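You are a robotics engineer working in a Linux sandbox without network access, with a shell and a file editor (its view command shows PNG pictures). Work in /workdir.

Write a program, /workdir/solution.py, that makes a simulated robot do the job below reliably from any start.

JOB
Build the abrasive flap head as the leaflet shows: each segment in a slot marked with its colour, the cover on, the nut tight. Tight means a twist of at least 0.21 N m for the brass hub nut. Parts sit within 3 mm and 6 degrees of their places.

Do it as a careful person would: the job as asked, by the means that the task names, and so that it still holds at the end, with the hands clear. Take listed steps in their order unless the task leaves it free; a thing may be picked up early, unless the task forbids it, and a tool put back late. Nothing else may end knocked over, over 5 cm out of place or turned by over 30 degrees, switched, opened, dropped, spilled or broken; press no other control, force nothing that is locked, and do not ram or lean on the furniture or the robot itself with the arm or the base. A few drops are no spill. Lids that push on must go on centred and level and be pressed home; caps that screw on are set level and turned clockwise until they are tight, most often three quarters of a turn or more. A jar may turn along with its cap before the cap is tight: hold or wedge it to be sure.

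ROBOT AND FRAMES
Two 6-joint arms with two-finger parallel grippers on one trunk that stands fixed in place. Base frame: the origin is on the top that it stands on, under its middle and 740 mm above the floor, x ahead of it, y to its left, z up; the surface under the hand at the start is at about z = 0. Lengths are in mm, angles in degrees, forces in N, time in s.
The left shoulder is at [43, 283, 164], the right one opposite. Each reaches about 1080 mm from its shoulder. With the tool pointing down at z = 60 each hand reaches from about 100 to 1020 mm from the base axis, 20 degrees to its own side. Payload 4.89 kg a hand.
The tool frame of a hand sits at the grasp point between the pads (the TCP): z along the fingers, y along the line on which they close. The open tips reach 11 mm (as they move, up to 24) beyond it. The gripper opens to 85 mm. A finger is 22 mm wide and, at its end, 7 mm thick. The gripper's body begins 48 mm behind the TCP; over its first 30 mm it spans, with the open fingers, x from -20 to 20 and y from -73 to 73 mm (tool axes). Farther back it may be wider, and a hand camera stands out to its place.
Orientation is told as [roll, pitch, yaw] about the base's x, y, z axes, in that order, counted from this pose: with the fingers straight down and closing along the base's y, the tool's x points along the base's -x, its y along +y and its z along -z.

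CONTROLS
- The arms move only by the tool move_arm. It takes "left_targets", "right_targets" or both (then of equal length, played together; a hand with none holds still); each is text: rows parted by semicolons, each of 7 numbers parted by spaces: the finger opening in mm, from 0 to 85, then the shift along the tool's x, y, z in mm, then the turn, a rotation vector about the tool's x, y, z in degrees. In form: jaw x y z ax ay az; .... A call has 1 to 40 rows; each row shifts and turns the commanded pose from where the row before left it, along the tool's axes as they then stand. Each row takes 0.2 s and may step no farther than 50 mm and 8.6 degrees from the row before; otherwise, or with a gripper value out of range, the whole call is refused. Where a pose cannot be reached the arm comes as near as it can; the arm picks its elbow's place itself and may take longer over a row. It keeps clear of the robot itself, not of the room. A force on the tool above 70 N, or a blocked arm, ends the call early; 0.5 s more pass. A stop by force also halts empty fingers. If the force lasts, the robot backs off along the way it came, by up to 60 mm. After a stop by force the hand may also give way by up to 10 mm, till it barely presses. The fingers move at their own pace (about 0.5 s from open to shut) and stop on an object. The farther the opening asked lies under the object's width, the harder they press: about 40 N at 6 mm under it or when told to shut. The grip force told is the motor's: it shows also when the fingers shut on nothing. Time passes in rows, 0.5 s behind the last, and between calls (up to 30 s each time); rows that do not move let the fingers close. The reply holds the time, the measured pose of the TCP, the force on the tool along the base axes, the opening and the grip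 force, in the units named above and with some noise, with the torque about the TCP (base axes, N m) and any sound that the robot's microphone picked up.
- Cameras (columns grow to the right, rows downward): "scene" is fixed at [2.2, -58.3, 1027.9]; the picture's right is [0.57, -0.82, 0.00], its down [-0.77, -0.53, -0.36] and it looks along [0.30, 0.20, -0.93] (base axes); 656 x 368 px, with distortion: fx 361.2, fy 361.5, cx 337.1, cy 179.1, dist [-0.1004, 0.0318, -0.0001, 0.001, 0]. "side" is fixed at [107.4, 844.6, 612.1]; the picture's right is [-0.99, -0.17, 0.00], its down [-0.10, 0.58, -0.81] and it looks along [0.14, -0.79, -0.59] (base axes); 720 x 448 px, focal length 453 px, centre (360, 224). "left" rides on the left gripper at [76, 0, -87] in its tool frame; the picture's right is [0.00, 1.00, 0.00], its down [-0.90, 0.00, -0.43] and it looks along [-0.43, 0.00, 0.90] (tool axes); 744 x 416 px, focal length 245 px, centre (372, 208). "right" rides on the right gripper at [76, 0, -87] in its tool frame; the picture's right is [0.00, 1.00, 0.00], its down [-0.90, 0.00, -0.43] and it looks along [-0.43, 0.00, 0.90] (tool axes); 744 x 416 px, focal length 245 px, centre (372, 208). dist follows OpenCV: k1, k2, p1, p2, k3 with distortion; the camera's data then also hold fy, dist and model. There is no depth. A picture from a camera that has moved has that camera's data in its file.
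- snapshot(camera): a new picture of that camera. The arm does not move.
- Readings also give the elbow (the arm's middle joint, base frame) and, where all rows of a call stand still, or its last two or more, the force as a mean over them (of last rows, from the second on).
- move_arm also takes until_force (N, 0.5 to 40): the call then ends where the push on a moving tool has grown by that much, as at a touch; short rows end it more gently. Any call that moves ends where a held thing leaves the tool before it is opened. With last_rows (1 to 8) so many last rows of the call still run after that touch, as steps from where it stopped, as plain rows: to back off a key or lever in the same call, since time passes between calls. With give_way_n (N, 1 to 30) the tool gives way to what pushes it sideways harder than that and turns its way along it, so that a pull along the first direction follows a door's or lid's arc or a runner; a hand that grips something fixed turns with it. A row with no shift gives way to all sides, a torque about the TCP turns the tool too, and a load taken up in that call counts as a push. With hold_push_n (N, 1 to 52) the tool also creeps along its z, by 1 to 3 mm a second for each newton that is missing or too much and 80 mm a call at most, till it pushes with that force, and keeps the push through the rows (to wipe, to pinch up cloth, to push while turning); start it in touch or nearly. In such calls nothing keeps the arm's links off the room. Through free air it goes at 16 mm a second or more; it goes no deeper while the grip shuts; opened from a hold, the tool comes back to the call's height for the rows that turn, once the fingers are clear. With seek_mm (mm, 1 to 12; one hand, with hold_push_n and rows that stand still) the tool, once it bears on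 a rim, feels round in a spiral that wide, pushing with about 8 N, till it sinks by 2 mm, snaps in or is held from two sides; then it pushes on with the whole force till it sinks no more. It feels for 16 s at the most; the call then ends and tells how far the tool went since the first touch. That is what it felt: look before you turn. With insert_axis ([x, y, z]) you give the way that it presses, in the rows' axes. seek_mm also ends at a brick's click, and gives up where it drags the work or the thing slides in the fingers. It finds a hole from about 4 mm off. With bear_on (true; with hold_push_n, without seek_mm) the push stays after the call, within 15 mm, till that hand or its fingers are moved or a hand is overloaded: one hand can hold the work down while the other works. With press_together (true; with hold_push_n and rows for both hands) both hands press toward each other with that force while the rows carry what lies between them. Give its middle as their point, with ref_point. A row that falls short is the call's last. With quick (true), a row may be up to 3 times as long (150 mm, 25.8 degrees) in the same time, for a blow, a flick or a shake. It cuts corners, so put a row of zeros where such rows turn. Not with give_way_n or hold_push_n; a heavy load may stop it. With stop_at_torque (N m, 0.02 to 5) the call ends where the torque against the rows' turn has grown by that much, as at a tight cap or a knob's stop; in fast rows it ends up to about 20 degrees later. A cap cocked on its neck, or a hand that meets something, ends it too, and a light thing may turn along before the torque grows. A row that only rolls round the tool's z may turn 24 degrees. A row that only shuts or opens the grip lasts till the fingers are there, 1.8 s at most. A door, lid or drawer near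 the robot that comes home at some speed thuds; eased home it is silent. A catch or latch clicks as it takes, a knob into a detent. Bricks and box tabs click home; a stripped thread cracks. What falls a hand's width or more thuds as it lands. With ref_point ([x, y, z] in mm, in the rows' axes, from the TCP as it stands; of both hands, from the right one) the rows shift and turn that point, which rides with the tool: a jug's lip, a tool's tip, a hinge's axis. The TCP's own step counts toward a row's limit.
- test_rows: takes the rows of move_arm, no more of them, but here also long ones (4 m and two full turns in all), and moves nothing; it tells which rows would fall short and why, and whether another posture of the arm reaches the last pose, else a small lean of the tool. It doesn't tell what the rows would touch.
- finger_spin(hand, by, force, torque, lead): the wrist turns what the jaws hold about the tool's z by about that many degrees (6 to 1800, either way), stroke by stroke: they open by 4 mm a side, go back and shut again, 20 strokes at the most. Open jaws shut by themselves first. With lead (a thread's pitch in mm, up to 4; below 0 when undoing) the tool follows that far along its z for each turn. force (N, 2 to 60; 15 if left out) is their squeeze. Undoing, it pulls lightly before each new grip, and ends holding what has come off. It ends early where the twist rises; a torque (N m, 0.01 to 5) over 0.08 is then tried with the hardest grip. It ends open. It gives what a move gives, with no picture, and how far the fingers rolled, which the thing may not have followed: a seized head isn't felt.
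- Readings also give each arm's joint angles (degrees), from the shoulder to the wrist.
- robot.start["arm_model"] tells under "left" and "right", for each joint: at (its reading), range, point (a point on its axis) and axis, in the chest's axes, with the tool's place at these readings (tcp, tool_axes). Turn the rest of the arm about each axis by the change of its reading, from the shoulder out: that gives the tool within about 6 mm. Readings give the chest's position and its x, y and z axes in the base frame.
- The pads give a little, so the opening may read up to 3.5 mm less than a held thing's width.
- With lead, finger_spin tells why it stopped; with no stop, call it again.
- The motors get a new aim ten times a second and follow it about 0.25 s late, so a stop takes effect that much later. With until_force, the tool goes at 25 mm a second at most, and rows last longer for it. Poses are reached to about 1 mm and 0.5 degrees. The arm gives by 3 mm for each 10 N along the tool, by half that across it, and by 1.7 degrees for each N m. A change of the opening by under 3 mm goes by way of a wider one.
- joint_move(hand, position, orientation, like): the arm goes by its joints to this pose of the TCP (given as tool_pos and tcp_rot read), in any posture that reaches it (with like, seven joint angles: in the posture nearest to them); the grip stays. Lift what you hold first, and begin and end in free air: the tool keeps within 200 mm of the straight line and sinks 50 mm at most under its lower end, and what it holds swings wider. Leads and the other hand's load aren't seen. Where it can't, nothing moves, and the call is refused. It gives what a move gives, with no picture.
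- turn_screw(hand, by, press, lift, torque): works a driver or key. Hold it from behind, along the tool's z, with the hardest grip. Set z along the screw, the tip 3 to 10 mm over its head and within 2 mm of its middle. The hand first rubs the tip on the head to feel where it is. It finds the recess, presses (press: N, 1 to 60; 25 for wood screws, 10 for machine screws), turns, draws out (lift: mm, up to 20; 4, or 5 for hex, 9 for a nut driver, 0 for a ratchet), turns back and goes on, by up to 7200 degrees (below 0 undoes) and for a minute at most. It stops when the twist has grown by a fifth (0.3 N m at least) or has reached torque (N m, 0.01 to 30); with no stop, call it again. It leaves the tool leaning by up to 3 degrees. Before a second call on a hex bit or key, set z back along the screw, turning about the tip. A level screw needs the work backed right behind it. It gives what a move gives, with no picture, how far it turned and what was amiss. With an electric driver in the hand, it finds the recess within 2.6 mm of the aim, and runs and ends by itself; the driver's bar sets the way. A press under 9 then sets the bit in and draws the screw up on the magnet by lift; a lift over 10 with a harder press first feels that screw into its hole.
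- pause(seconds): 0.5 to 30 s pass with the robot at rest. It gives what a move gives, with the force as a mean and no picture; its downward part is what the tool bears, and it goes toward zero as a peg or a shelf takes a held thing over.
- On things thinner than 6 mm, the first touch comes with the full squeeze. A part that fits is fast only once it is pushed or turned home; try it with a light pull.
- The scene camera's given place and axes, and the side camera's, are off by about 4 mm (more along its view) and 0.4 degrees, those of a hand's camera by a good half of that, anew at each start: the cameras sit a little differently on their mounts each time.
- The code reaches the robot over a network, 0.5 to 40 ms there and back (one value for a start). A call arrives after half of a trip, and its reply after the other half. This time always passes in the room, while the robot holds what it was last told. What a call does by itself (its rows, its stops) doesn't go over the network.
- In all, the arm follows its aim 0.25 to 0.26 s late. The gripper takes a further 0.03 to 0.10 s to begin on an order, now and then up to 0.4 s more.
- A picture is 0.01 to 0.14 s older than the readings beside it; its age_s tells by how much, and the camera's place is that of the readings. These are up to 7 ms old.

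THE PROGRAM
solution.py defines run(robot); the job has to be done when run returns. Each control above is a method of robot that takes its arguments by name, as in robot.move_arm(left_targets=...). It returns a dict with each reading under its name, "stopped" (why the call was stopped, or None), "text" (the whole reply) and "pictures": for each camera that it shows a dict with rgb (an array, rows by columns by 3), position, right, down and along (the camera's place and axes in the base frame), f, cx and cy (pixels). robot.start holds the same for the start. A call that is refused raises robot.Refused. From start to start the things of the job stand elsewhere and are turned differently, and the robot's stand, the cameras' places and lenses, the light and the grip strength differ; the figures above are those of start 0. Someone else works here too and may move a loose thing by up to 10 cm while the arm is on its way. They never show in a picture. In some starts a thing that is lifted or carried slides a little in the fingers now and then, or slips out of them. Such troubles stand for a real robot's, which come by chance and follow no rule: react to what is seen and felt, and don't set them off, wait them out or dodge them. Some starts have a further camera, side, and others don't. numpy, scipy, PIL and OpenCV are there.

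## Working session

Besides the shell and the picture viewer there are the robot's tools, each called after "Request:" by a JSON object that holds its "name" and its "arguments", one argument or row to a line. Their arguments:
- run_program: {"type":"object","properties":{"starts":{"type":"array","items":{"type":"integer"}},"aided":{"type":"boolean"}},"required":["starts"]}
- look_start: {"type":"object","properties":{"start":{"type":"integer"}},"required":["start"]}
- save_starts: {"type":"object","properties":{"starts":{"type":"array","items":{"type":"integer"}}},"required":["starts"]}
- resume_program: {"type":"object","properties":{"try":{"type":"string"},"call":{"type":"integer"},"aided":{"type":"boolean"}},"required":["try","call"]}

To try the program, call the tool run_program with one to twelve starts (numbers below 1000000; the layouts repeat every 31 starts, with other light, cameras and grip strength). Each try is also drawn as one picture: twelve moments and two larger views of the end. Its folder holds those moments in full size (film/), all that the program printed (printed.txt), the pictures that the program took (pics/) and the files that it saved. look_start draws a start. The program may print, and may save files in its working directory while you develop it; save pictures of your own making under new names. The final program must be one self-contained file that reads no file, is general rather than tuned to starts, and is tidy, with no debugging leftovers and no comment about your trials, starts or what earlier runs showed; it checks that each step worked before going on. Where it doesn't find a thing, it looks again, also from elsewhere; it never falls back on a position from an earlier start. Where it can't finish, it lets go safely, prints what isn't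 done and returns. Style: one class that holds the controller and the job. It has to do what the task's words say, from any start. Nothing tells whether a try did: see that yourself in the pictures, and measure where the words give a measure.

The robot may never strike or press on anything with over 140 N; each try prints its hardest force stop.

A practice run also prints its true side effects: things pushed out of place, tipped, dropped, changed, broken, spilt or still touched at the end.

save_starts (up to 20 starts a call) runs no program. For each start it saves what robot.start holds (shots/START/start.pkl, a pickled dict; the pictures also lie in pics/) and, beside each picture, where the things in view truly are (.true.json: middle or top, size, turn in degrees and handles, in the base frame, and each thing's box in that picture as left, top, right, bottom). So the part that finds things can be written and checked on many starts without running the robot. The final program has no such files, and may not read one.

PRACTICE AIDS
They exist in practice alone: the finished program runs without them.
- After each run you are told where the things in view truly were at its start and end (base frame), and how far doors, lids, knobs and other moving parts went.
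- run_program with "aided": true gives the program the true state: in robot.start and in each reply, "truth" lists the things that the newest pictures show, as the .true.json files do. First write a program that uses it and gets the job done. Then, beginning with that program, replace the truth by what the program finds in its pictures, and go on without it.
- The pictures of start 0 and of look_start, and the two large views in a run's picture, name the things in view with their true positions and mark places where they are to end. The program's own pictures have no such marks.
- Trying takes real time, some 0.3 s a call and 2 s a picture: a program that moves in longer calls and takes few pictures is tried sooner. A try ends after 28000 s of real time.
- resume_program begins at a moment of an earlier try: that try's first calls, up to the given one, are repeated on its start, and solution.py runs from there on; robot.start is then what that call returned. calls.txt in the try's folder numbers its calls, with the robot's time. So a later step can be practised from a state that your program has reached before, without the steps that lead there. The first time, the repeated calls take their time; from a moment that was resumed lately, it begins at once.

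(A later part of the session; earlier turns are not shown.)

```bash
cd /workdir && wc -l src/*.py dev/*.py && cat build.sh
```

```text
   117 src/a_head.py
   306 src/b_vision.py
    28 src/c_init.py
   186 src/d_kin.py
    76 src/e_move.py
   113 src/f_see.py
   172 src/g_find.py
   207 src/h_hold.py
    62 src/i_job.py
    56 dev/base0.py
    49 dev/cal.py
    16 dev/chk.py
    58 dev/collect.py
   127 dev/exp0.py
    19 dev/kin.py
    42 dev/lib.py
     1 dev/none.py
    22 dev/nut1.py
    14 dev/prep.py
    45 dev/probe.py
     5 dev/resume_fix.py
    18 dev/t.py
    26 dev/t_note.py
    42 dev/t_plan.py
    37 dev/t_seg.py
    33 dev/tail.py
    51 dev/vis0.py
  1928 total
#!/bin/bash
# ./build.sh -> final ; ./build.sh dev/x.py -> with dev tail
cd /workdir; cat src/[a-y]_*.py > solution.py; if [ -n "$1" ]; then cat "$@" >> solution.py; else cat src/z_*.py >> solution.py; fi; python3 -m py_compile solution.py
```

```bash
cd /workdir && cat src/a_head.py src/b_vision.py
```

```text
"""Builds the abrasive flap head: red, green and blue segments, then the cover, then the nut.

Lengths are in mm, angles in degrees, poses are 4 x 4 matrices in the base frame.
A segment's frame sits in the middle of its flaps: x runs from the bead to the flaps' tips,
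y through their thickness, z from the chamfered end of the bead to its square end.
The frames of the hub, the cover and the nut sit in the middle of their undersides.
"""
from itertools import product
from types import SimpleNamespace as Record

import cv2
import numpy as np
from scipy.ndimage import gaussian_filter1d
from scipy.sparse.csgraph import dijkstra
from scipy.spatial.transform import Rotation

# The robot.
UP = np.array([0.0, 0.0, 1.0])
TOOL_DOWN = np.diag([-1.0, 1.0, -1.0, 1.0])
SIDE = {"left": -1, "right": 1}
OTHER = {"left": "right", "right": "left"}
UPPER_ARM, FOREARM, WRIST_OFFSET, WRIST_LINK, TOOL_LENGTH = 425.0, 392.0, 134.0, 100.0, 242.0
TABLE = np.array([(-110.0, -660.0), (640.0, 660.0)])  # two corners of the area in which things are sought
TRAVEL_HEIGHT = 92.0  # whatever stands on the table is lower, but for the leaflet

# The parts.
COLOURS = ("red", "green", "blue")  # in the leaflet's order, and that of the marks round the hub
SLOTS = 9
PLATE_TOP, HUB_TOP, STUD_TOP = 10.0, 50.0, 80.0
SLOT_RADIUS = 22.5
HALF_FLAP = np.array([15.9, 6.0, 19.5])
BEAD_X = -31.0
COVER_HEIGHT, NUT_HEIGHT, THREAD_PITCH = 16.0, 18.0, 1.25
NUT_SEAT = HUB_TOP + COVER_HEIGHT
LEAFLET_WIDTH, LEAFLET_HEIGHT, LEAFLET_LEAN = 420.0, 297.0, 27.0


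def unit(v):
    return v / np.maximum(np.linalg.norm(v, axis=-1, keepdims=True), 1e-9)


def dot(a, b):
    return (a * b).sum(-1)


def shift(x=0.0, y=0.0, z=0.0):
    pose = np.eye(4)
    pose[:3, 3] = x, y, z
    return pose


def turn(x=0.0, y=0.0, z=0.0):
    """The pose of a rotation vector."""
    pose = np.eye(4)
    pose[:3, :3] = cv2.Rodrigues(np.radians([x, y, z], dtype=float))[0]
    return pose


def turn_between(a, b):
    """The rotation vector from pose a to pose b, in the axes of a."""
    return Rotation.from_matrix(a[:3, :3].T @ b[:3, :3]).as_rotvec(degrees=True)


def relative(a, b):
    """Pose b in the frame of pose a."""
    return np.linalg.solve(a, b)


def place(pose, points):
    return np.asarray(points, float) @ pose[:3, :3].T + pose[:3, 3]


def distance(a, b):
    return float(np.linalg.norm(a[:3, 3] - b[:3, 3]))


def heading(pose):
    return float(np.degrees(np.arctan2(pose[1, 0], pose[0, 0])))


def tilt(axis):
    """The angle between a unit vector and the vertical."""
    return float(np.degrees(np.arccos(np.clip(axis[2], -1, 1))))


def raised(pose, height):
    return shift(z=height) @ pose


def straight(a, b, step=45.0, angle=8.0):
    """Evenly spaced poses from a (left out) to b."""
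    rotation = turn_between(a, b)
    count = max(1, int(np.ceil(distance(a, b) / step)), int(np.ceil(np.linalg.norm(rotation) / angle)))
    return [shift(*(b[:3, 3] - a[:3, 3]) * t) @ a @ turn(*rotation * t) for t in np.arange(1, count + 1) / count]


def tip_reach(jaw):
    """How far the fingertips reach beyond the TCP at this opening."""
    return float(np.interp(jaw, [0, 12, 30, 50, 65, 85], [24.0, 24.4, 23.5, 21.1, 17.7, 11.0]))


def box_distance(points, pose, half):
    excess = np.abs((points - pose[:3, 3]) @ pose[:3, :3]) - half
    return np.linalg.norm(np.maximum(excess, 0), axis=-1) + np.minimum(excess.max(-1), 0)


def cylinder_distance(points, pose, radius, height):
    local = (points - pose[:3, 3]) @ pose[:3, :3]
    out = np.hypot(local[..., 0], local[..., 1]) - radius
    over = np.abs(local[..., 2] - height / 2) - height / 2
    return np.hypot(np.maximum(out, 0), np.maximum(over, 0)) + np.minimum(np.maximum(out, over), 0)


def capsule_distance(points, a, b, radius):
    along = np.clip(dot(points - a, b - a) / dot(b - a, b - a), 0, 1)
    return np.linalg.norm(points - a - along[..., None] * (b - a), axis=-1) - radius

def prism(corners, low, high):
    """A convex body: its corners counter-clockwise, first below and then above."""
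    return np.array([(x, y, z) for z in (low, high) for x, y in corners])


def box(half, x=0.0, z=0.0):
    return prism([(-1, 1), (-1, -1), (1, -1), (1, 1)], -1.0, 1.0) * half + (x, 0, z)


def ring(radius, height, count):
    angles = np.linspace(0, 2 * np.pi, count, endpoint=False)
    return np.column_stack([radius * np.cos(angles), radius * np.sin(angles), np.full(count, height)])


def cylinder(radius, low, high, x=0.0, count=36):
    return prism(ring(radius / np.cos(np.pi / count), 0, count)[:, :2] + (x, 0), low, high)


def slot_frame(slot):
    return turn(z=360 / SLOTS * slot)


def seat(slot):
    """Where a segment belongs, in the hub's frame."""
    return slot_frame(slot) @ shift(SLOT_RADIUS - BEAD_X, 0, PLATE_TOP + HALF_FLAP[2])


def colour_of(slot):
    return COLOURS[slot % len(COLOURS)]


MAST_PLATE = shift(-26, 0, 94), (99, 28, 10)

# The looks of the parts: convex bodies, each with the layer of a view in which it stands out.
FLAP = prism([(-15.9, 6), (-15.9, -6), (14.9, -6), (15.9, -2), (15.9, 2), (14.9, 6)], -19.5, 19.5)
FLAP_TOP = prism(FLAP[:6, :2], 19.5, 19.5)
HOLDER = [box((2, 5, 19.5), x=-17.9), box((4, 1.5, 19.5), x=-24), cylinder(3.2, -19.5, 19.5, BEAD_X, 16)]
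LOOKS = {colour: [(colour, FLAP)] for colour in COLOURS}
LOOKS["cover"] = [("light", cylinder(28.8, 4, 4)), ("dark", cylinder(4.5, COVER_HEIGHT, COVER_HEIGHT, count=12))]
LOOKS["nut"] = [("nut", cylinder(15.4, NUT_HEIGHT, NUT_HEIGHT)), ("dark", cylinder(4.3, NUT_HEIGHT, NUT_HEIGHT, count=12))]
HUES = {"red": (-15, 13, 0.42), "green": (100, 140, 0.3), "blue": (208, 235, 0.40),  # from, to, least saturation
        "wood": (16, 36, 0.24)}
CONTRAST = {"red": 8, "green": 8, "blue": 8, "light": 20, "ratio": 10, "nut": 14}  # what counts as a clear step in a layer
ON_TABLE = np.array([10, 10, 0.01, 0.01, 0.01, 10])  # how far a fit may shift and turn a thing, along its own axes
FREE = np.full(6, 10.0)
WIDE = (6, 6, 4, 4, 3, 2, 1.5)  # how far, in pixels, the rounds of a fit from a rough guess seek their edges

# Gripping: for the round parts the height of the grip, their width there, and how low the fingertips may go.
ROUND_GRIPS = {"cover": (13.0, 25.0, 5.2), "nut": (9.0, 32.0, 2.0)}
NO_LOAD = np.zeros((0, 4))
LOAD_SPHERES = {colour: np.array(list(product((-27, -9, 9), [0], (-12, 0, 12), [9.0]))) for colour in COLOURS}
LOAD_SPHERES.update(cover=np.insert(ring(24, 4, 12), 3, 6, axis=1), nut=np.insert(ring(8, 9, 6), 3, 10, axis=1))


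def project(view, points):
    local = (np.asarray(points, float) - view.camera[:3, 3]) @ view.camera[:3, :3]
    return local[..., :2] / np.maximum(local[..., 2:], 5) * view.focal + view.centre


def back_project(view, pixels, height):
    """Where the rays through the pixels meet a level plane."""
    rays = np.insert((pixels - view.centre) / view.focal, 2, 1, axis=-1) @ view.camera[:3, :3].T
    return view.camera[:3, 3] + rays * (height - view.camera[2, 3]) / np.minimum(rays[..., 2:], -1e-3)


def sample(image, pixels, outside=0.0, method=cv2.INTER_LINEAR):
    if not pixels.size:
        return np.zeros(pixels.shape[:-1])
    grid = np.float32(pixels).reshape(-1, pixels.shape[-2], 2)
    return cv2.remap(image, grid, None, method, borderValue=outside).reshape(pixels.shape[:-1])


def paint(view, bodies, canvas=None, value=1):
    """Draws the silhouettes of convex bodies."""
    canvas = np.zeros(view.size, np.uint8) if canvas is None else canvas
    for body in bodies:
        depths = (body - view.camera[:3, 3]) @ view.camera[:3, 2] - 20
        ahead = depths > 0
        if ahead.any():
            share = depths[ahead, None] / (depths[ahead, None] - depths[~ahead])
            cut = body[ahead, None] + share[..., None] * (body[~ahead] - body[ahead, None])
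            pixels = project(view, np.vstack([body[ahead], cut.reshape(-1, 3)]))
            cv2.fillConvexPoly(canvas, cv2.convexHull(np.int32(pixels * 16)), value, shift=4)
    return canvas


def unhidden(view, pixels):
    return sample(view.hidden, pixels, 1.0, cv2.INTER_NEAREST) == 0


def develop(view, rgb):
    """Adds a white-balanced picture to a view, as layers for finding edges and as masks of the colours."""
    red, green, blue = cv2.split(rgb)
    light, yellow = (red + green + blue) / 3, np.maximum(np.minimum(red, green) - blue, 0)
    view.layers = {"red": red - light, "green": green - light, "blue": blue - light, "light": light / 3, "dark": -light / 3,
                   "wood": yellow, "nut": (yellow + np.maximum(light - 110, 0)) / 2, "ratio": 40 * np.log(light + 10)}
    hue, saturation, value = cv2.split(cv2.cvtColor(cv2.GaussianBlur(rgb, (0, 0), 0.7), cv2.COLOR_RGB2HSV))
    view.masks = {kind: np.uint8(((hue - low) % 360 < high - low) & (saturation > least) & (saturation * value > 7))
                  for kind, (low, high, least) in HUES.items()}


def outline(view, bodies, first_side=True):
    """Points round the faces of prisms that a view shows, with their outward normals in the picture and their weights.

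    The first side can be left out: on the flaps it is covered by their black holder.
    """
    edges = []
    for body in bodies:
        low, high = np.split(body, 2)
        next_low, next_high = np.roll(low, -1, axis=0), np.roll(high, -1, axis=0)
        up, eye = np.cross(low[1] - low[0], low[2] - low[1]), view.camera[:3, 3]
        top, bottom = up @ (eye - high[0]) > 0, up @ (eye - low[0]) < 0
        sides = dot(np.cross(next_low - low, up), eye - low) > 0
        sides[0] &= first_side
        for a, b, left, right in ((high, next_high, top, sides), (low, next_low, sides, bottom), (high, low, sides, np.roll(sides, 1))):
            edges += [np.stack([a, b], 1)[left & ~right], np.stack([b, a], 1)[right & ~left]]
    edges = np.concatenate(edges)
    runs = np.diff(project(view, edges), axis=1)[:, 0]
    lengths = np.hypot(*runs.T)
    counts = np.clip(lengths // 4, 1, 24).astype(int)
    edge = np.repeat(np.arange(len(edges)), counts)
    along = ((np.arange(len(edge)) - (counts.cumsum() - counts)[edge] + 0.75) / (counts[edge] + 0.5))[:, None]
    return (1 - along) * edges[edge, 0] + along * edges[edge, 1], unit(runs[edge, ::-1] * (-1, 1)), np.minimum(lengths[edge] / 4, 1)


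def find_edges(layer, pixels, normals, reach):
    """How far along each normal the layer falls most steeply, and how steeply (0 where it has no edge)."""
    steps = np.arange(-reach - 2, reach + 2.1, 0.5)
    profiles = sample(layer, pixels[:, None] + steps[:, None] * normals[:, None], method=cv2.INTER_CUBIC)
    slopes = -2 * gaussian_filter1d(profiles, 1.5, order=1, mode="nearest")
    peak = slopes[:, 4:-4].argmax(1) + 4
    before, top, after = (slopes[np.arange(len(peak)), peak + k] for k in (-1, 0, 1))
    offsets = steps[peak] + np.clip((after - before) / np.maximum(4 * (2 * top - before - after), 1e-6), -0.5, 0.5)
    return offsets, np.where((top >= before) & (top >= after), np.maximum(top, 0), 0)


def levers(frame, points, gradients):
    """How quantities with these gradients at the points change as the points shift and turn with a frame."""
    return np.hstack([gradients @ frame[:3, :3], np.radians(np.cross(points - frame[:3, 3], gradients)) @ frame[:3, :3]])


def fit(views, pose, looks, freedom, reaches=(4, 3, 2, 1.5, 1.5), camera_freedom=(1e-3,) * 6):
    """Moves a model till its outlines lie on the edges in the views. Gives the pose and the share of outline that fits.

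    With camera_freedom, the cameras of the views move too, all alike on their mount.
    """
    layers = sorted({layer for layer, _ in looks})
    groups = list(product(views, layers))  # each has an unknown of its own: how much the blur widens its shapes
    stiffness = (0.5 / np.concatenate([freedom, camera_freedom, np.full(len(groups), 0.2)])) ** 2
    moved, share = np.zeros(len(stiffness)), 0.0
    for reach in reaches:
        table = []
        for group, (view, layer) in enumerate(groups):
            points, normals, weights = outline(view, [place(pose, body) for name, body in looks if name == layer], layer not in COLOURS)
            pixels = project(view, points)
            offsets, slopes = find_edges(view.layers[layer], pixels, normals, reach)
            depths = np.maximum((points - view.camera[:3, 3]) @ view.camera[:3, 2], 5)
            gradients = np.column_stack([normals * view.focal, -dot(normals, pixels - view.centre)])
            gradients = gradients @ view.camera[:3, :3].T / depths[:, None]
            rows = np.hstack([levers(pose, points, gradients), -levers(view.camera, points, gradients),
                              np.eye(len(groups))[[group] * len(points)]])
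            table.append((rows, offsets, weights * unhidden(view, pixels), slopes ** 4 / (slopes ** 4 + 1.5)))
        rows, offsets, weights, trust = (np.concatenate(column) for column in zip(*table))
        step = np.zeros(len(moved))
        for scale in reach * np.array([1, 0.5, 0.3, 0.25]):
            weighted = rows.T * (weights * trust / (1 + ((offsets - rows @ step) / scale) ** 2))
            step = np.linalg.solve(weighted @ rows + np.diag(stiffness), weighted @ offsets - stiffness * moved)
        moved[:12] += step[:12]
        pose = pose @ shift(*step[:3]) @ turn(*step[3:6])
        for view in views:
            view.camera = view.camera @ shift(*step[6:9]) @ turn(*step[9:12])
        share = (weights * trust)[np.abs(offsets - rows @ step) < 0.8].sum() / (weights.sum() + 1)
    return pose, float(share)


def overhead(view, image, corner, shape, cell, height, outside=np.nan):
    """An image of a view laid on a level grid, with rows along x and columns along y."""
    points = np.dstack([*(np.indices(shape) * cell + np.reshape(corner, (2, 1, 1))), np.full(shape, height)])
    pixels = project(view, points)
    return np.where(unhidden(view, pixels), sample(image, pixels), outside)


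def search(views, pattern, headings, cell):
    """Slides a pattern over the table. Gives the pose where it matches best, and how well (1 at the most).

    The pattern lists (layer, point, other point) where the layer is to be higher at the point than at the other.
    """
    rim = int(max(np.hypot(*point[:2]) for _, *pair in pattern for point in pair) / cell) + 2
    size = np.int32((TABLE[1] - TABLE[0]) / cell)
    planes = {(layer, round(point[2])) for layer, *pair in pattern for point in pair}
    maps = {(layer, z): np.float32([overhead(view, view.layers[layer], TABLE[0] - rim * cell, size + 2 * rim, cell, z)
                                    for view in views]) for layer, z in planes}
    best = (None, -1.0)
    for angle in headings:
        rotation = turn(z=angle)

        def window(layer, point):
            row, column = np.int32(np.round(place(rotation, point)[:2] / cell)) + rim
            return maps[layer, round(point[2])][:, row:row + size[0], column:column + size[1]]

        total, count = np.zeros(size, np.float32), np.zeros(size, np.float32)
        for layer, high, low in pattern:
            contrast = np.clip((window(layer, high) - window(layer, low)) / CONTRAST[layer], -1, 1)
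            total += np.nansum(contrast, axis=0)
            count += np.isfinite(contrast).sum(0)
        scores = total / np.maximum(count, 0.8 * len(pattern))
        if scores.max() > best[1]:
            spot = TABLE[0] + cell * np.array(np.unravel_index(cv2.blur(scores, (3, 3)).argmax(), scores.shape))
            best = shift(*spot) @ rotation, float(scores.max())
    return best


def patches(view, kind, clutter):
    """Roughly where on the table the view shows patches of a kind's colour that have the size of a part."""
    mask = cv2.morphologyEx(view.masks[kind] & ~view.hidden & ~clutter, cv2.MORPH_CLOSE, np.ones((3, 3), np.uint8))
    stats, middles = cv2.connectedComponentsWithStats(mask)[2:]
    spots = back_project(view, middles[1:], 18)
    areas = stats[1:, cv2.CC_STAT_AREA] * ((spots - view.camera[:3, 3]) @ view.camera[:3, 2] / view.focal) ** 2
    on_table = (spots[:, :2] == np.clip(spots[:, :2], *TABLE)).all(1)
    return [spots[i] for i in np.argsort(-areas) if on_table[i] and 150 < areas[i] < 6000]


def overlap(views, colour, pose):
    """How well the coloured silhouette of a segment agrees with what the views show in and round it, from 0 to 1."""
    shares = []
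    for view in views:
        middle = np.int32(np.clip(project(view, pose[:3, 3]), 0, view.size[::-1]))
        half = int(40 * view.focal / distance(view.camera, pose)) + 1
        window = tuple(slice(max(0, at - half), at + half) for at in middle[::-1])
        model = paint(view, [place(pose, FLAP)])
        near = cv2.dilate(model[window], np.ones((half // 2 | 1,) * 2, np.uint8)) & ~view.hidden[window]
        if relative(pose, view.camera)[0, 3] < -HALF_FLAP[0]:
            paint(view, [place(pose, body) for body in HOLDER], model, 0)
        model, mask = model[window] & near, view.masks[colour][window] & near
        shares.append((model & mask).sum() / max((model | mask).sum(), 1))
    return float(np.mean(shares))


def edge_strength(view, points, normals, reach=1.0):
    """How clear an edge in brightness lies at each point, from 0 to 1."""
    pixels = project(view, points)
    slopes = np.maximum(*(find_edges(view.layers["ratio"], pixels, side * normals, reach)[1] for side in (-1, 1)))
    return slopes / (slopes + 2) * unhidden(view, pixels)


def holder_evidence(views, colour, pose):
    """How clearly the views show the black holder of a segment in this pose."""
    total = 100 * overlap(views, colour, pose)
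    for view in views:
        points, normals, weights = outline(view, [place(pose, body) for body in HOLDER])
        pixels, square = project(view, points), np.ones((5, 5), np.uint8)
        flaps = cv2.dilate(paint(view, [place(pose, FLAP)], view.masks[colour].copy()), square)
        inner = cv2.erode(paint(view, [place(pose, body) for body in HOLDER]), square)
        tinted = np.maximum.reduce(list(view.masks.values()))
        evidence = np.where(sample(inner, pixels), (sample(view.layers["light"], pixels) < 8) / 2 - sample(tinted, pixels),
                            edge_strength(view, points, normals) - 0.25)
        total += (weights * (sample(flaps, pixels) == 0) * unhidden(view, pixels)) @ evidence
    return total


def refit_segment(views, colour, pose):
    """Fits a segment anew, flat on the table where the views agree with that."""
    pose, share = fit(views, pose, LOOKS[colour], FREE)
    axis = np.abs(pose[2, :3]).argmax()
    up = pose[:3, axis] * np.sign(pose[2, axis])
    if tilt(up) > 8 or abs(pose[2, 3] - HALF_FLAP[axis]) > 3:
        return pose
    flat = shift(*pose[:2, 3], HALF_FLAP[axis]) @ turn(*unit(np.cross(up, UP)) * tilt(up)) @ shift(*-pose[:3, 3]) @ pose
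    flat, flat_share = fit(views, flat, LOOKS[colour], sliding(flat), (2, 1.5, 1.5))
    return flat if flat_share > share - 0.15 else pose


def sliding(pose):
    """The freedom of a thing that stays level."""
    vertical = np.abs(pose[2, :3]) == np.abs(pose[2, :3]).max()
    return np.where([*~vertical, *vertical], 10, 0.001)


def chamfer_evidence(view, pose):
    """Positive where a view of a lying segment shows the bead's chamfer at the end that the pose has it."""
    arc = ring(3.2, 0, 72)
    arc = arc[unit(arc) @ unit(relative(pose, view.camera)[:3, 3] - (BEAD_X, 0, 0)) > 0.35] + (BEAD_X, 0, 0)
    steps = []
    for end in (-1, 1):
        inner, outer = (sample(view.layers["ratio"], project(view, place(pose, arc + end * z * UP))) for z in (17.3, 18.6))
        steps.append(np.abs(gaussian_filter1d(outer - inner, 1.5)).mean())
    return float(np.log(steps[0] / steps[1]))


def find_segment(views, colour, spots):
    """The pose of the segment that the views show toward these spots, one for each, and how well it fits (1 at best)."""
    across = [np.eye(3) - np.outer(*[unit(spot - view.camera[:3, 3])] * 2) for view, spot in zip(views, spots)]
    trials = []
    for attitude, height in ((np.eye(4), 19.5), (np.eye(4), 30), (turn(x=90), 8), (turn(x=45), 18), (turn(x=-45), 18), (turn(y=90), 16)):
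        middle = np.linalg.solve(sum(across) + np.outer(UP, UP), sum(map(np.dot, across, spots)) + UP * height)
        pose = max((shift(*middle) @ turn(z=angle) @ attitude for angle in range(0, 360, 12)),
                   key=lambda option: overlap(views, colour, option))
        for option in (pose, pose @ turn(z=180)):
            option, share = fit(views, option, LOOKS[colour], 2 * FREE, WIDE)
            trials.append(((share + 2 * overlap(views, colour, option)) / 3, option))
    quality, pose = max(trials, key=lambda trial: trial[0])
    pose = pose if pose[2, 2] > 0 else pose @ turn(x=180)
    options = [refit_segment(views, colour, option) for option in (pose, pose @ turn(z=180))]
    return max(options, key=lambda option: holder_evidence(views, colour, option)), quality
```

```bash
cd /workdir && cat src/c_init.py src/d_kin.py src/e_move.py
```

```text
class FlapHeadBuilder:
    """The controller of both arms and the job."""

    def __init__(self, robot):
        self.robot = robot
        self.reading = robot.start
        self.arms = {hand: self.describe_arm(hand) for hand in SIDE}
        self.leaflet = None
        self.hub = None
        self.blocks = []
        self.loose = []  # the parts that are known to lie about
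        self.seated = {}  # slot -> pose of its segment in the hub's frame
        self.covered = False
        self.searches = 0  # how often the table has been searched for the part that is needed next
        self.failed = []  # tool poses from which a look or a grasp has not worked

    def describe_arm(self, hand):
        start = self.robot.start
        model, picture, tool = start["arm_model"][hand], start["pictures"][hand], self.tool(hand)
        camera = shift(*picture["position"])
        axes = np.column_stack([picture["right"], picture["down"], picture["along"]])
        camera[:3, :3] = Rotation.from_matrix(axes).as_matrix()
        return Record(aim=tool, jaw=85.0, load=np.zeros((0, 4)), mount=relative(tool, camera),
                      gains=None, calibrated=False,
                      base=np.add(model["point"][0], start["chest position"]),
                      limits=np.delete(model["range"], 2, axis=0))

    # ------------------------------------------------------------------ the arms' geometry

    def tool(self, hand):
        """The measured pose of a hand."""
        pose = shift(*self.reading[hand + "_tool_pos"])
        pose[:3, :3] = Rotation.from_euler("xyz", self.reading[hand + "_tcp_rot"], degrees=True).as_matrix()
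        return pose @ TOOL_DOWN

    def opening(self, hand):
        return self.reading[hand + "_grip_width"]

    @staticmethod
    def park_pose(hand):
        return shift(380, -290 * SIDE[hand], 520) @ TOOL_DOWN

    def posture(self, hand, poses):
        """Inverse kinematics, elbow up: the joint angles and the links as capsules, for many poses."""
        side, base = SIDE[hand], self.arms[hand].base
        x, z = poses[:, :3, 0], poses[:, :3, 2]
        wrist = poses[:, :3, 3] - TOOL_LENGTH * z
        east, north = (wrist - base).T[:2]
        pan = np.arctan2(north, east) - side * np.arcsin(np.minimum(WRIST_OFFSET / np.hypot(east, north), 1))
        out = np.column_stack([np.cos(pan), np.sin(pan), 0 * pan])
        across = side * np.cross(UP, out)
        link = -side * unit(np.cross(across, z))
        knee = wrist - WRIST_LINK * link
        far, high = dot(knee - base, out), knee[:, 2] - base[2]
        cosine = (far ** 2 + high ** 2 - UPPER_ARM ** 2 - FOREARM ** 2) / (2 * UPPER_ARM * FOREARM)
        bend = np.arccos(np.clip(cosine, -1, 1))
        lean = np.arctan2(far, high) - np.arctan2(FOREARM * np.sin(bend), UPPER_ARM + FOREARM * np.cos(bend))
        angles = [side * pan, lean, bend, lean + bend + np.arctan2(link[:, 2], dot(link, out)),
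                  np.arccos(np.clip(dot(across, z), -1, 1)),
                  side * np.arctan2(dot(np.cross(x, link), z), -dot(link, x))]
        elbow = base + UPPER_ARM * (np.sin(lean)[:, None] * out + np.cos(lean)[:, None] * UP)
        foot = base + 0 * out
        links = [(foot - 150 * UP, foot - 140 * UP, 75), (foot - 100 * UP, foot + 20 * UP, 62),
                 (base + 38 * across, base + 158 * across, 60), (base + 138 * across, elbow + 138 * across, 54),
                 (elbow + 27 * across, elbow + 147 * across, 68), (elbow + 7 * across, knee - 127 * across, 40),
                 (knee - 147 * across, knee - 7 * across, 44), (knee - 10 * link, wrist + 10 * link, 44),
                 (wrist - 20 * z, wrist + 125 * z, 41)]
        return Record(angles=np.degrees(np.column_stack(angles)), links=links, wrist_link=link)

    @staticmethod
    def gripper_spheres(jaw):
        """The gripper and its camera as spheres (x, y, z, radius) in the tool frame; the camera's come last."""
        tip, half = tip_reach(jaw), jaw / 2
        finger = [(x, half + 3.5, tip - z, 3.5) for x in (-7.5, 0, 7.5) for z in (3.5, 11, 20, 30)]
        finger += [(x, half + y, tip - 1, 1) for x in (-10, 10) for y in (1, 6)]
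        finger += [(0, half + 7, tip - z, 7) for z in (13, 24, 35)]
        finger += [(x, half + 12, tip - 50, 11) for x in (-9, 9)]
        finger += [(0, half + 20, tip - 56, 12), (0, 52 + jaw / 10, -68 - jaw / 10, 13)]
        finger += [(0, 12, -78, 21), (0, 35, -78, 21), (-42, 6, -95, 16), (-42, 6, -107, 16)]
        finger = np.array(finger, float)
        return np.vstack([finger, finger * [1, -1, 1, 1], [(55, 0, -112, 12), (81, 0, -99, 18)]])

    def robot_capsules(self, hand, pose):
        """An arm with its hand as capsules, for one pose."""
        capsules = [(a[0], b[0], radius) for a, b, radius in self.posture(hand, pose[None]).links]
        half = self.opening(hand) / 2
        parts = [((0, -50, -75), (0, 50, -75), 23), ((-42, 0, -100), (81, 0, -100), 20)]
        parts += [((0, s * (half + 14), -50), (0, s * (half + 4), 8), 14) for s in (-1, 1)]
        return capsules + [(place(pose, a), place(pose, b), radius) for a, b, radius in parts]

    @staticmethod
    def mast_capsules():
        return [(np.array([0.0, 0, 0]), np.array([0.0, 0, 22]), 54), (np.array([10.0, 0, 60]), np.array([-190.0, 0, 860]), 18)]

    def solids(self, without=()):
        """What stands on the table, as (distance function, pose, sizes ...)."""
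        found = [(box_distance, *MAST_PLATE)]
        if self.leaflet is not None:
            board = self.leaflet @ turn(y=LEAFLET_LEAN) @ shift(46, 0, LEAFLET_HEIGHT / 2)
            found.append((box_distance, board, (50, LEAFLET_WIDTH / 2 + 8, LEAFLET_HEIGHT / 2 + 8)))
        for block in self.blocks:
            found.append((box_distance, block.pose, (block.length / 2, 35, 12)))
            found.append((box_distance, block.pose, (block.length / 2 - 8, 29, 20)))
        if self.hub is not None and "hub" not in without:
            found += [(cylinder_distance, self.hub, *size) for size in ((55, PLATE_TOP), (31, HUB_TOP), (4, STUD_TOP))]
            found += [(box_distance, self.hub @ pose, HALF_FLAP) for slot, pose in self.seated.items()
                      if slot not in without]
        for part in self.loose:
            if any(part is other for other in without):
                continue
            if part.kind == "cover":
                found += [(cylinder_distance, part.pose, 31, 5), (cylinder_distance, part.pose, 15, COVER_HEIGHT)]
            elif part.kind == "nut":
                found.append((cylinder_distance, part.pose, 18, NUT_HEIGHT))
            elif part.measured:
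                found.append((box_distance, part.pose @ shift(-9), HALF_FLAP + (9, 0, 0)))
            else:
                found.append((cylinder_distance, shift(*part.pose[:2, 3]), 36, 45))
        return found

    def clearance(self, hand, poses, jaw=None, load=None, without=(), other=None):
        """For each pose, the room that the arm has to the robot (negative where it cannot reach), and to all else.

        The other arm counts as parked, unless its pose is given.
        """
        arm, poses = self.arms[hand], np.reshape(poses, (-1, 4, 4))
        posture = self.posture(hand, poses)
        spheres = np.vstack([self.gripper_spheres(self.opening(hand) if jaw is None else jaw),
                             arm.load if load is None else load])
        points = [np.einsum("nij,kj->nki", poses[:, :3, :3], spheres[:, :3]) + poses[:, None, :3, 3]]
        radii = [spheres[:, 3]]
        for (a, b, radius), count in zip(posture.links[:1:-1], (6, 5, 5, 10, 4, 9, 4)):
            points.append(np.linspace(a, b, count, axis=1))
            radii.append(np.full(count, radius))
        wrist_end = sum(len(r) for r in radii[:4])
        points, radii = np.concatenate(points, axis=1), np.concatenate(radii)

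        def room(function, *shape, count=None):
            return (function(points[:, :count], *shape) - radii[:count]).min(1)

        other = self.park_pose(OTHER[hand]) if other is None else other
        robot = [room(capsule_distance, *capsule) - 26 for capsule in self.robot_capsules(OTHER[hand], other)]
        robot += [room(capsule_distance, *capsule) - 12 for capsule in self.mast_capsules()]
        robot += [room(capsule_distance, a[:, None], b[:, None], radius, count=wrist_end) - 32
                  for a, b, radius in posture.links[:4]]
        slack = np.minimum(posture.angles - arm.limits[:, 0], arm.limits[:, 1] - posture.angles) - (3, 3, 10, 3, 0, 3)
        slack[:, 4] = 68 - np.abs(posture.angles[:, 4] - 90)
        robot.append(3 * slack.min(1))
        things = [room(*solid, count=wrist_end + 10) for solid in self.solids(without)]
        things.append((points[:, :wrist_end, 2] - radii[:wrist_end] + np.where(radii[:wrist_end] < 8, 10, -6)).min(1))
        return np.min(robot, axis=0), np.min(things, axis=0)

    def lowest(self, hand, pose, jaw=None):
        """The height of the lowest point of the hand and its load."""
        spheres = np.vstack([self.gripper_spheres(self.opening(hand) if jaw is None else jaw), self.arms[hand].load])
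        return float((place(pose, spheres[:, :3])[:, 2] - spheres[:, 3]).min())

    def aloft(self, hand, pose):
        """The pose, raised as far as is needed to pass over the things on the table."""
        return raised(pose, max(0.0, TRAVEL_HEIGHT - self.lowest(hand, pose, 20)))

    def sweep(self, hand, a, b):
        """Poses on the straight line from a (left out) to b, with the wrist turning the way that its range allows."""
        rolls = self.posture(hand, np.array([a, b])).angles[:, 5]
        t = np.linspace(0, 1, 241)[:, None]
        poses = np.tile(np.eye(4), (len(t), 1, 1))
        poses[:, :3, 3] = (1 - t) * a[:3, 3] + t * b[:3, 3]
        z = poses[:, :3, 2] = unit((1 - t) * a[:3, 2] + t * b[:3, 2])
        link = self.posture(hand, poses).wrist_link
        roll = SIDE[hand] * np.radians((1 - t) * rolls[0] + t * rolls[1])
        poses[:, :3, 0] = -np.cos(roll) * link - np.sin(roll) * np.cross(z, link)
        poses[:, :3, 1] = np.cross(z, poses[:, :3, 0])
        cosines = (np.einsum("nij,nij->n", poses[1:, :3, :3], poses[:-1, :3, :3]) - 1) / 2
        rows = np.maximum(np.degrees(np.arccos(np.clip(cosines, -1, 1))) / 7, distance(a, b) / len(cosines) / 42).cumsum()
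        count = max(1, int(np.ceil(rows[-1])))
        return list(poses[1 + np.searchsorted(rows, rows[-1] * np.arange(1, count) / count)]) + [b]

    def route(self, hand, goal, margin):
        """The shortest free way to the goal through a few way points, or None."""
        start, other = self.arms[hand].aim, self.arms[OTHER[hand]].aim
        nodes = [start, goal]
        for end in (start, goal):
            upright = shift(*end[:3, 3]) @ turn(z=heading(end @ TOOL_DOWN)) @ TOOL_DOWN
            inward = shift(*100 * unit(np.array([300.0, 0.0]) - end[:2, 3]))
            nodes += [raised(end, 90), raised(end, 220), inward @ end, raised(inward @ upright, 60)]
            nodes += [shift(*np.subtract(via, end[:3, 3])) @ upright for via in ((300, 0, 180), (330, end[1, 3], 330))]
        nodes += [shift(300, y, z) @ turn(z=40 * SIDE[hand]) @ TOOL_DOWN for y in (-130, 130) for z in (180, 380)]
        rooms = np.array(self.clearance(hand, nodes, other=other))
        needed = np.array([[margin], [margin + 14.0]]) + 0 * rooms
        needed[:, :2] = np.minimum(needed[:, :2], rooms[:, :2] - 1)
        usable = (rooms >= needed).all(0)
        rolls = self.posture(hand, np.array(nodes)).angles[:, 5]
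        costs = np.array([[distance(a, b) for a in nodes] for b in nodes])
        costs = (np.hypot(costs, 5 * (rolls - rolls[:, None])) + 60) * np.outer(usable, usable)
        legs = {}
        while True:
            before = dijkstra(costs, indices=0, return_predecessors=True)[1]
            if before[1] < 0:
                return None
            chain = [1]
            while chain[0] != 0:
                chain.insert(0, before[chain[0]])
            for i, j in zip(chain, chain[1:]):
                if (i, j) not in legs:
                    leg = self.sweep(hand, nodes[i], nodes[j])
                    dense = leg + [(a + b) / 2 for a, b in zip([nodes[i]] + leg, leg)]
                    if (np.min(self.clearance(hand, dense, other=other), axis=1) < needed[:, [i, j]].min(1)).any():
                        costs[i, j] = costs[j, i] = 0
                        break
                    legs[i, j] = leg
            else:
                return [pose for step in zip(chain, chain[1:]) for pose in legs[step] + legs[step][-1:]]

    # ------------------------------------------------------------------ moving

    def rows(self, hand, path):
        """A path as the argument of move_arm or test_rows."""
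        arm = self.arms[hand]
        rows = [(arm.jaw, *relative(a, b)[:3, 3], *turn_between(a, b)) for a, b in zip([arm.aim] + path, path)]
        return {hand + "_targets": "; ".join(" ".join(f"{value:.3f}" for value in row) for row in rows)}

    def follow(self, hand, path, **options):
        """Moves through the poses, one a row. Tells whether the hand got to the end."""
        arm = self.arms[hand]
        for first in range(0, len(path), 40):
            piece = path[first:first + 40]
            self.reading = self.robot.move_arm(**self.rows(hand, piece), **options)
            if self.reading["stopped"] or "out of reach" in self.reading["text"]:
                tool = self.tool(hand)
                line = [pose for a, b in zip([arm.aim] + piece, piece) for pose in straight(a, b, 0.25, 0.25)]
                nearest = min(line, key=lambda pose: np.abs((pose - tool) * (60, 60, 60, 1)).sum())
                arm.aim = nearest if "row's line" in self.reading["text"] else tool
                return False
            arm.aim = piece[-1]
        tool = self.tool(hand)
        if distance(tool, arm.aim) > 12 or np.linalg.norm(turn_between(tool, arm.aim)) > 4:
            arm.aim = tool
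            return False
        return True

    def glide(self, hand, goal, step=25.0, **options):
        """Moves in a straight line."""
        return self.follow(hand, straight(self.arms[hand].aim, goal, step), **options)

    def touches(self, hand, goal, force, step=4.0):
        """Moves gently toward the goal. Tells whether something stopped the hand on its way."""
        return not self.glide(hand, goal, step, until_force=force)

    def rest(self, hand, rows=2):
        self.follow(hand, [self.arms[hand].aim] * rows)

    def set_jaw(self, hand, jaw):
        self.arms[hand].jaw = float(np.clip(jaw, 0, 85))
        self.rest(hand)

    def rise(self, hand):
        aim = self.arms[hand].aim
        goal = self.aloft(hand, aim)
        if distance(aim, goal) > 1:
            self.glide(hand, goal)

    def travel(self, hand, goal, jaw=None):
        """Takes the hand to a pose in free air, clear of everything. Tells whether it arrived."""
        arm = self.arms[hand]
        for margin in (0, 12, 30):
            path = self.route(hand, goal, margin)
            if path is None:
                return False
            path = [pose for a, b in zip([arm.aim] + path, path) for pose in straight(a, b, 49, 8.5)]
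            if jaw is not None:
                arm.jaw = jaw
            if self.follow(hand, path + path[-1:]):
                return True
        return False

    def park(self, hand):
        if distance(self.arms[hand].aim, self.park_pose(hand)) > 5:
            self.rise(hand)
            self.travel(hand, self.park_pose(hand), None if len(self.arms[hand].load) else 85.0)

    def reach(self, hand, goal, jaw=None):
        """Parks the other arm, then takes this hand over the things on the table and down to the goal."""
        self.park(OTHER[hand])
        self.rise(hand)
        above = self.aloft(hand, goal)
        if not self.travel(hand, above, jaw):
            return False
        return distance(above, goal) < 0.1 or self.follow(hand, straight(above, goal, 20) + [goal])
```

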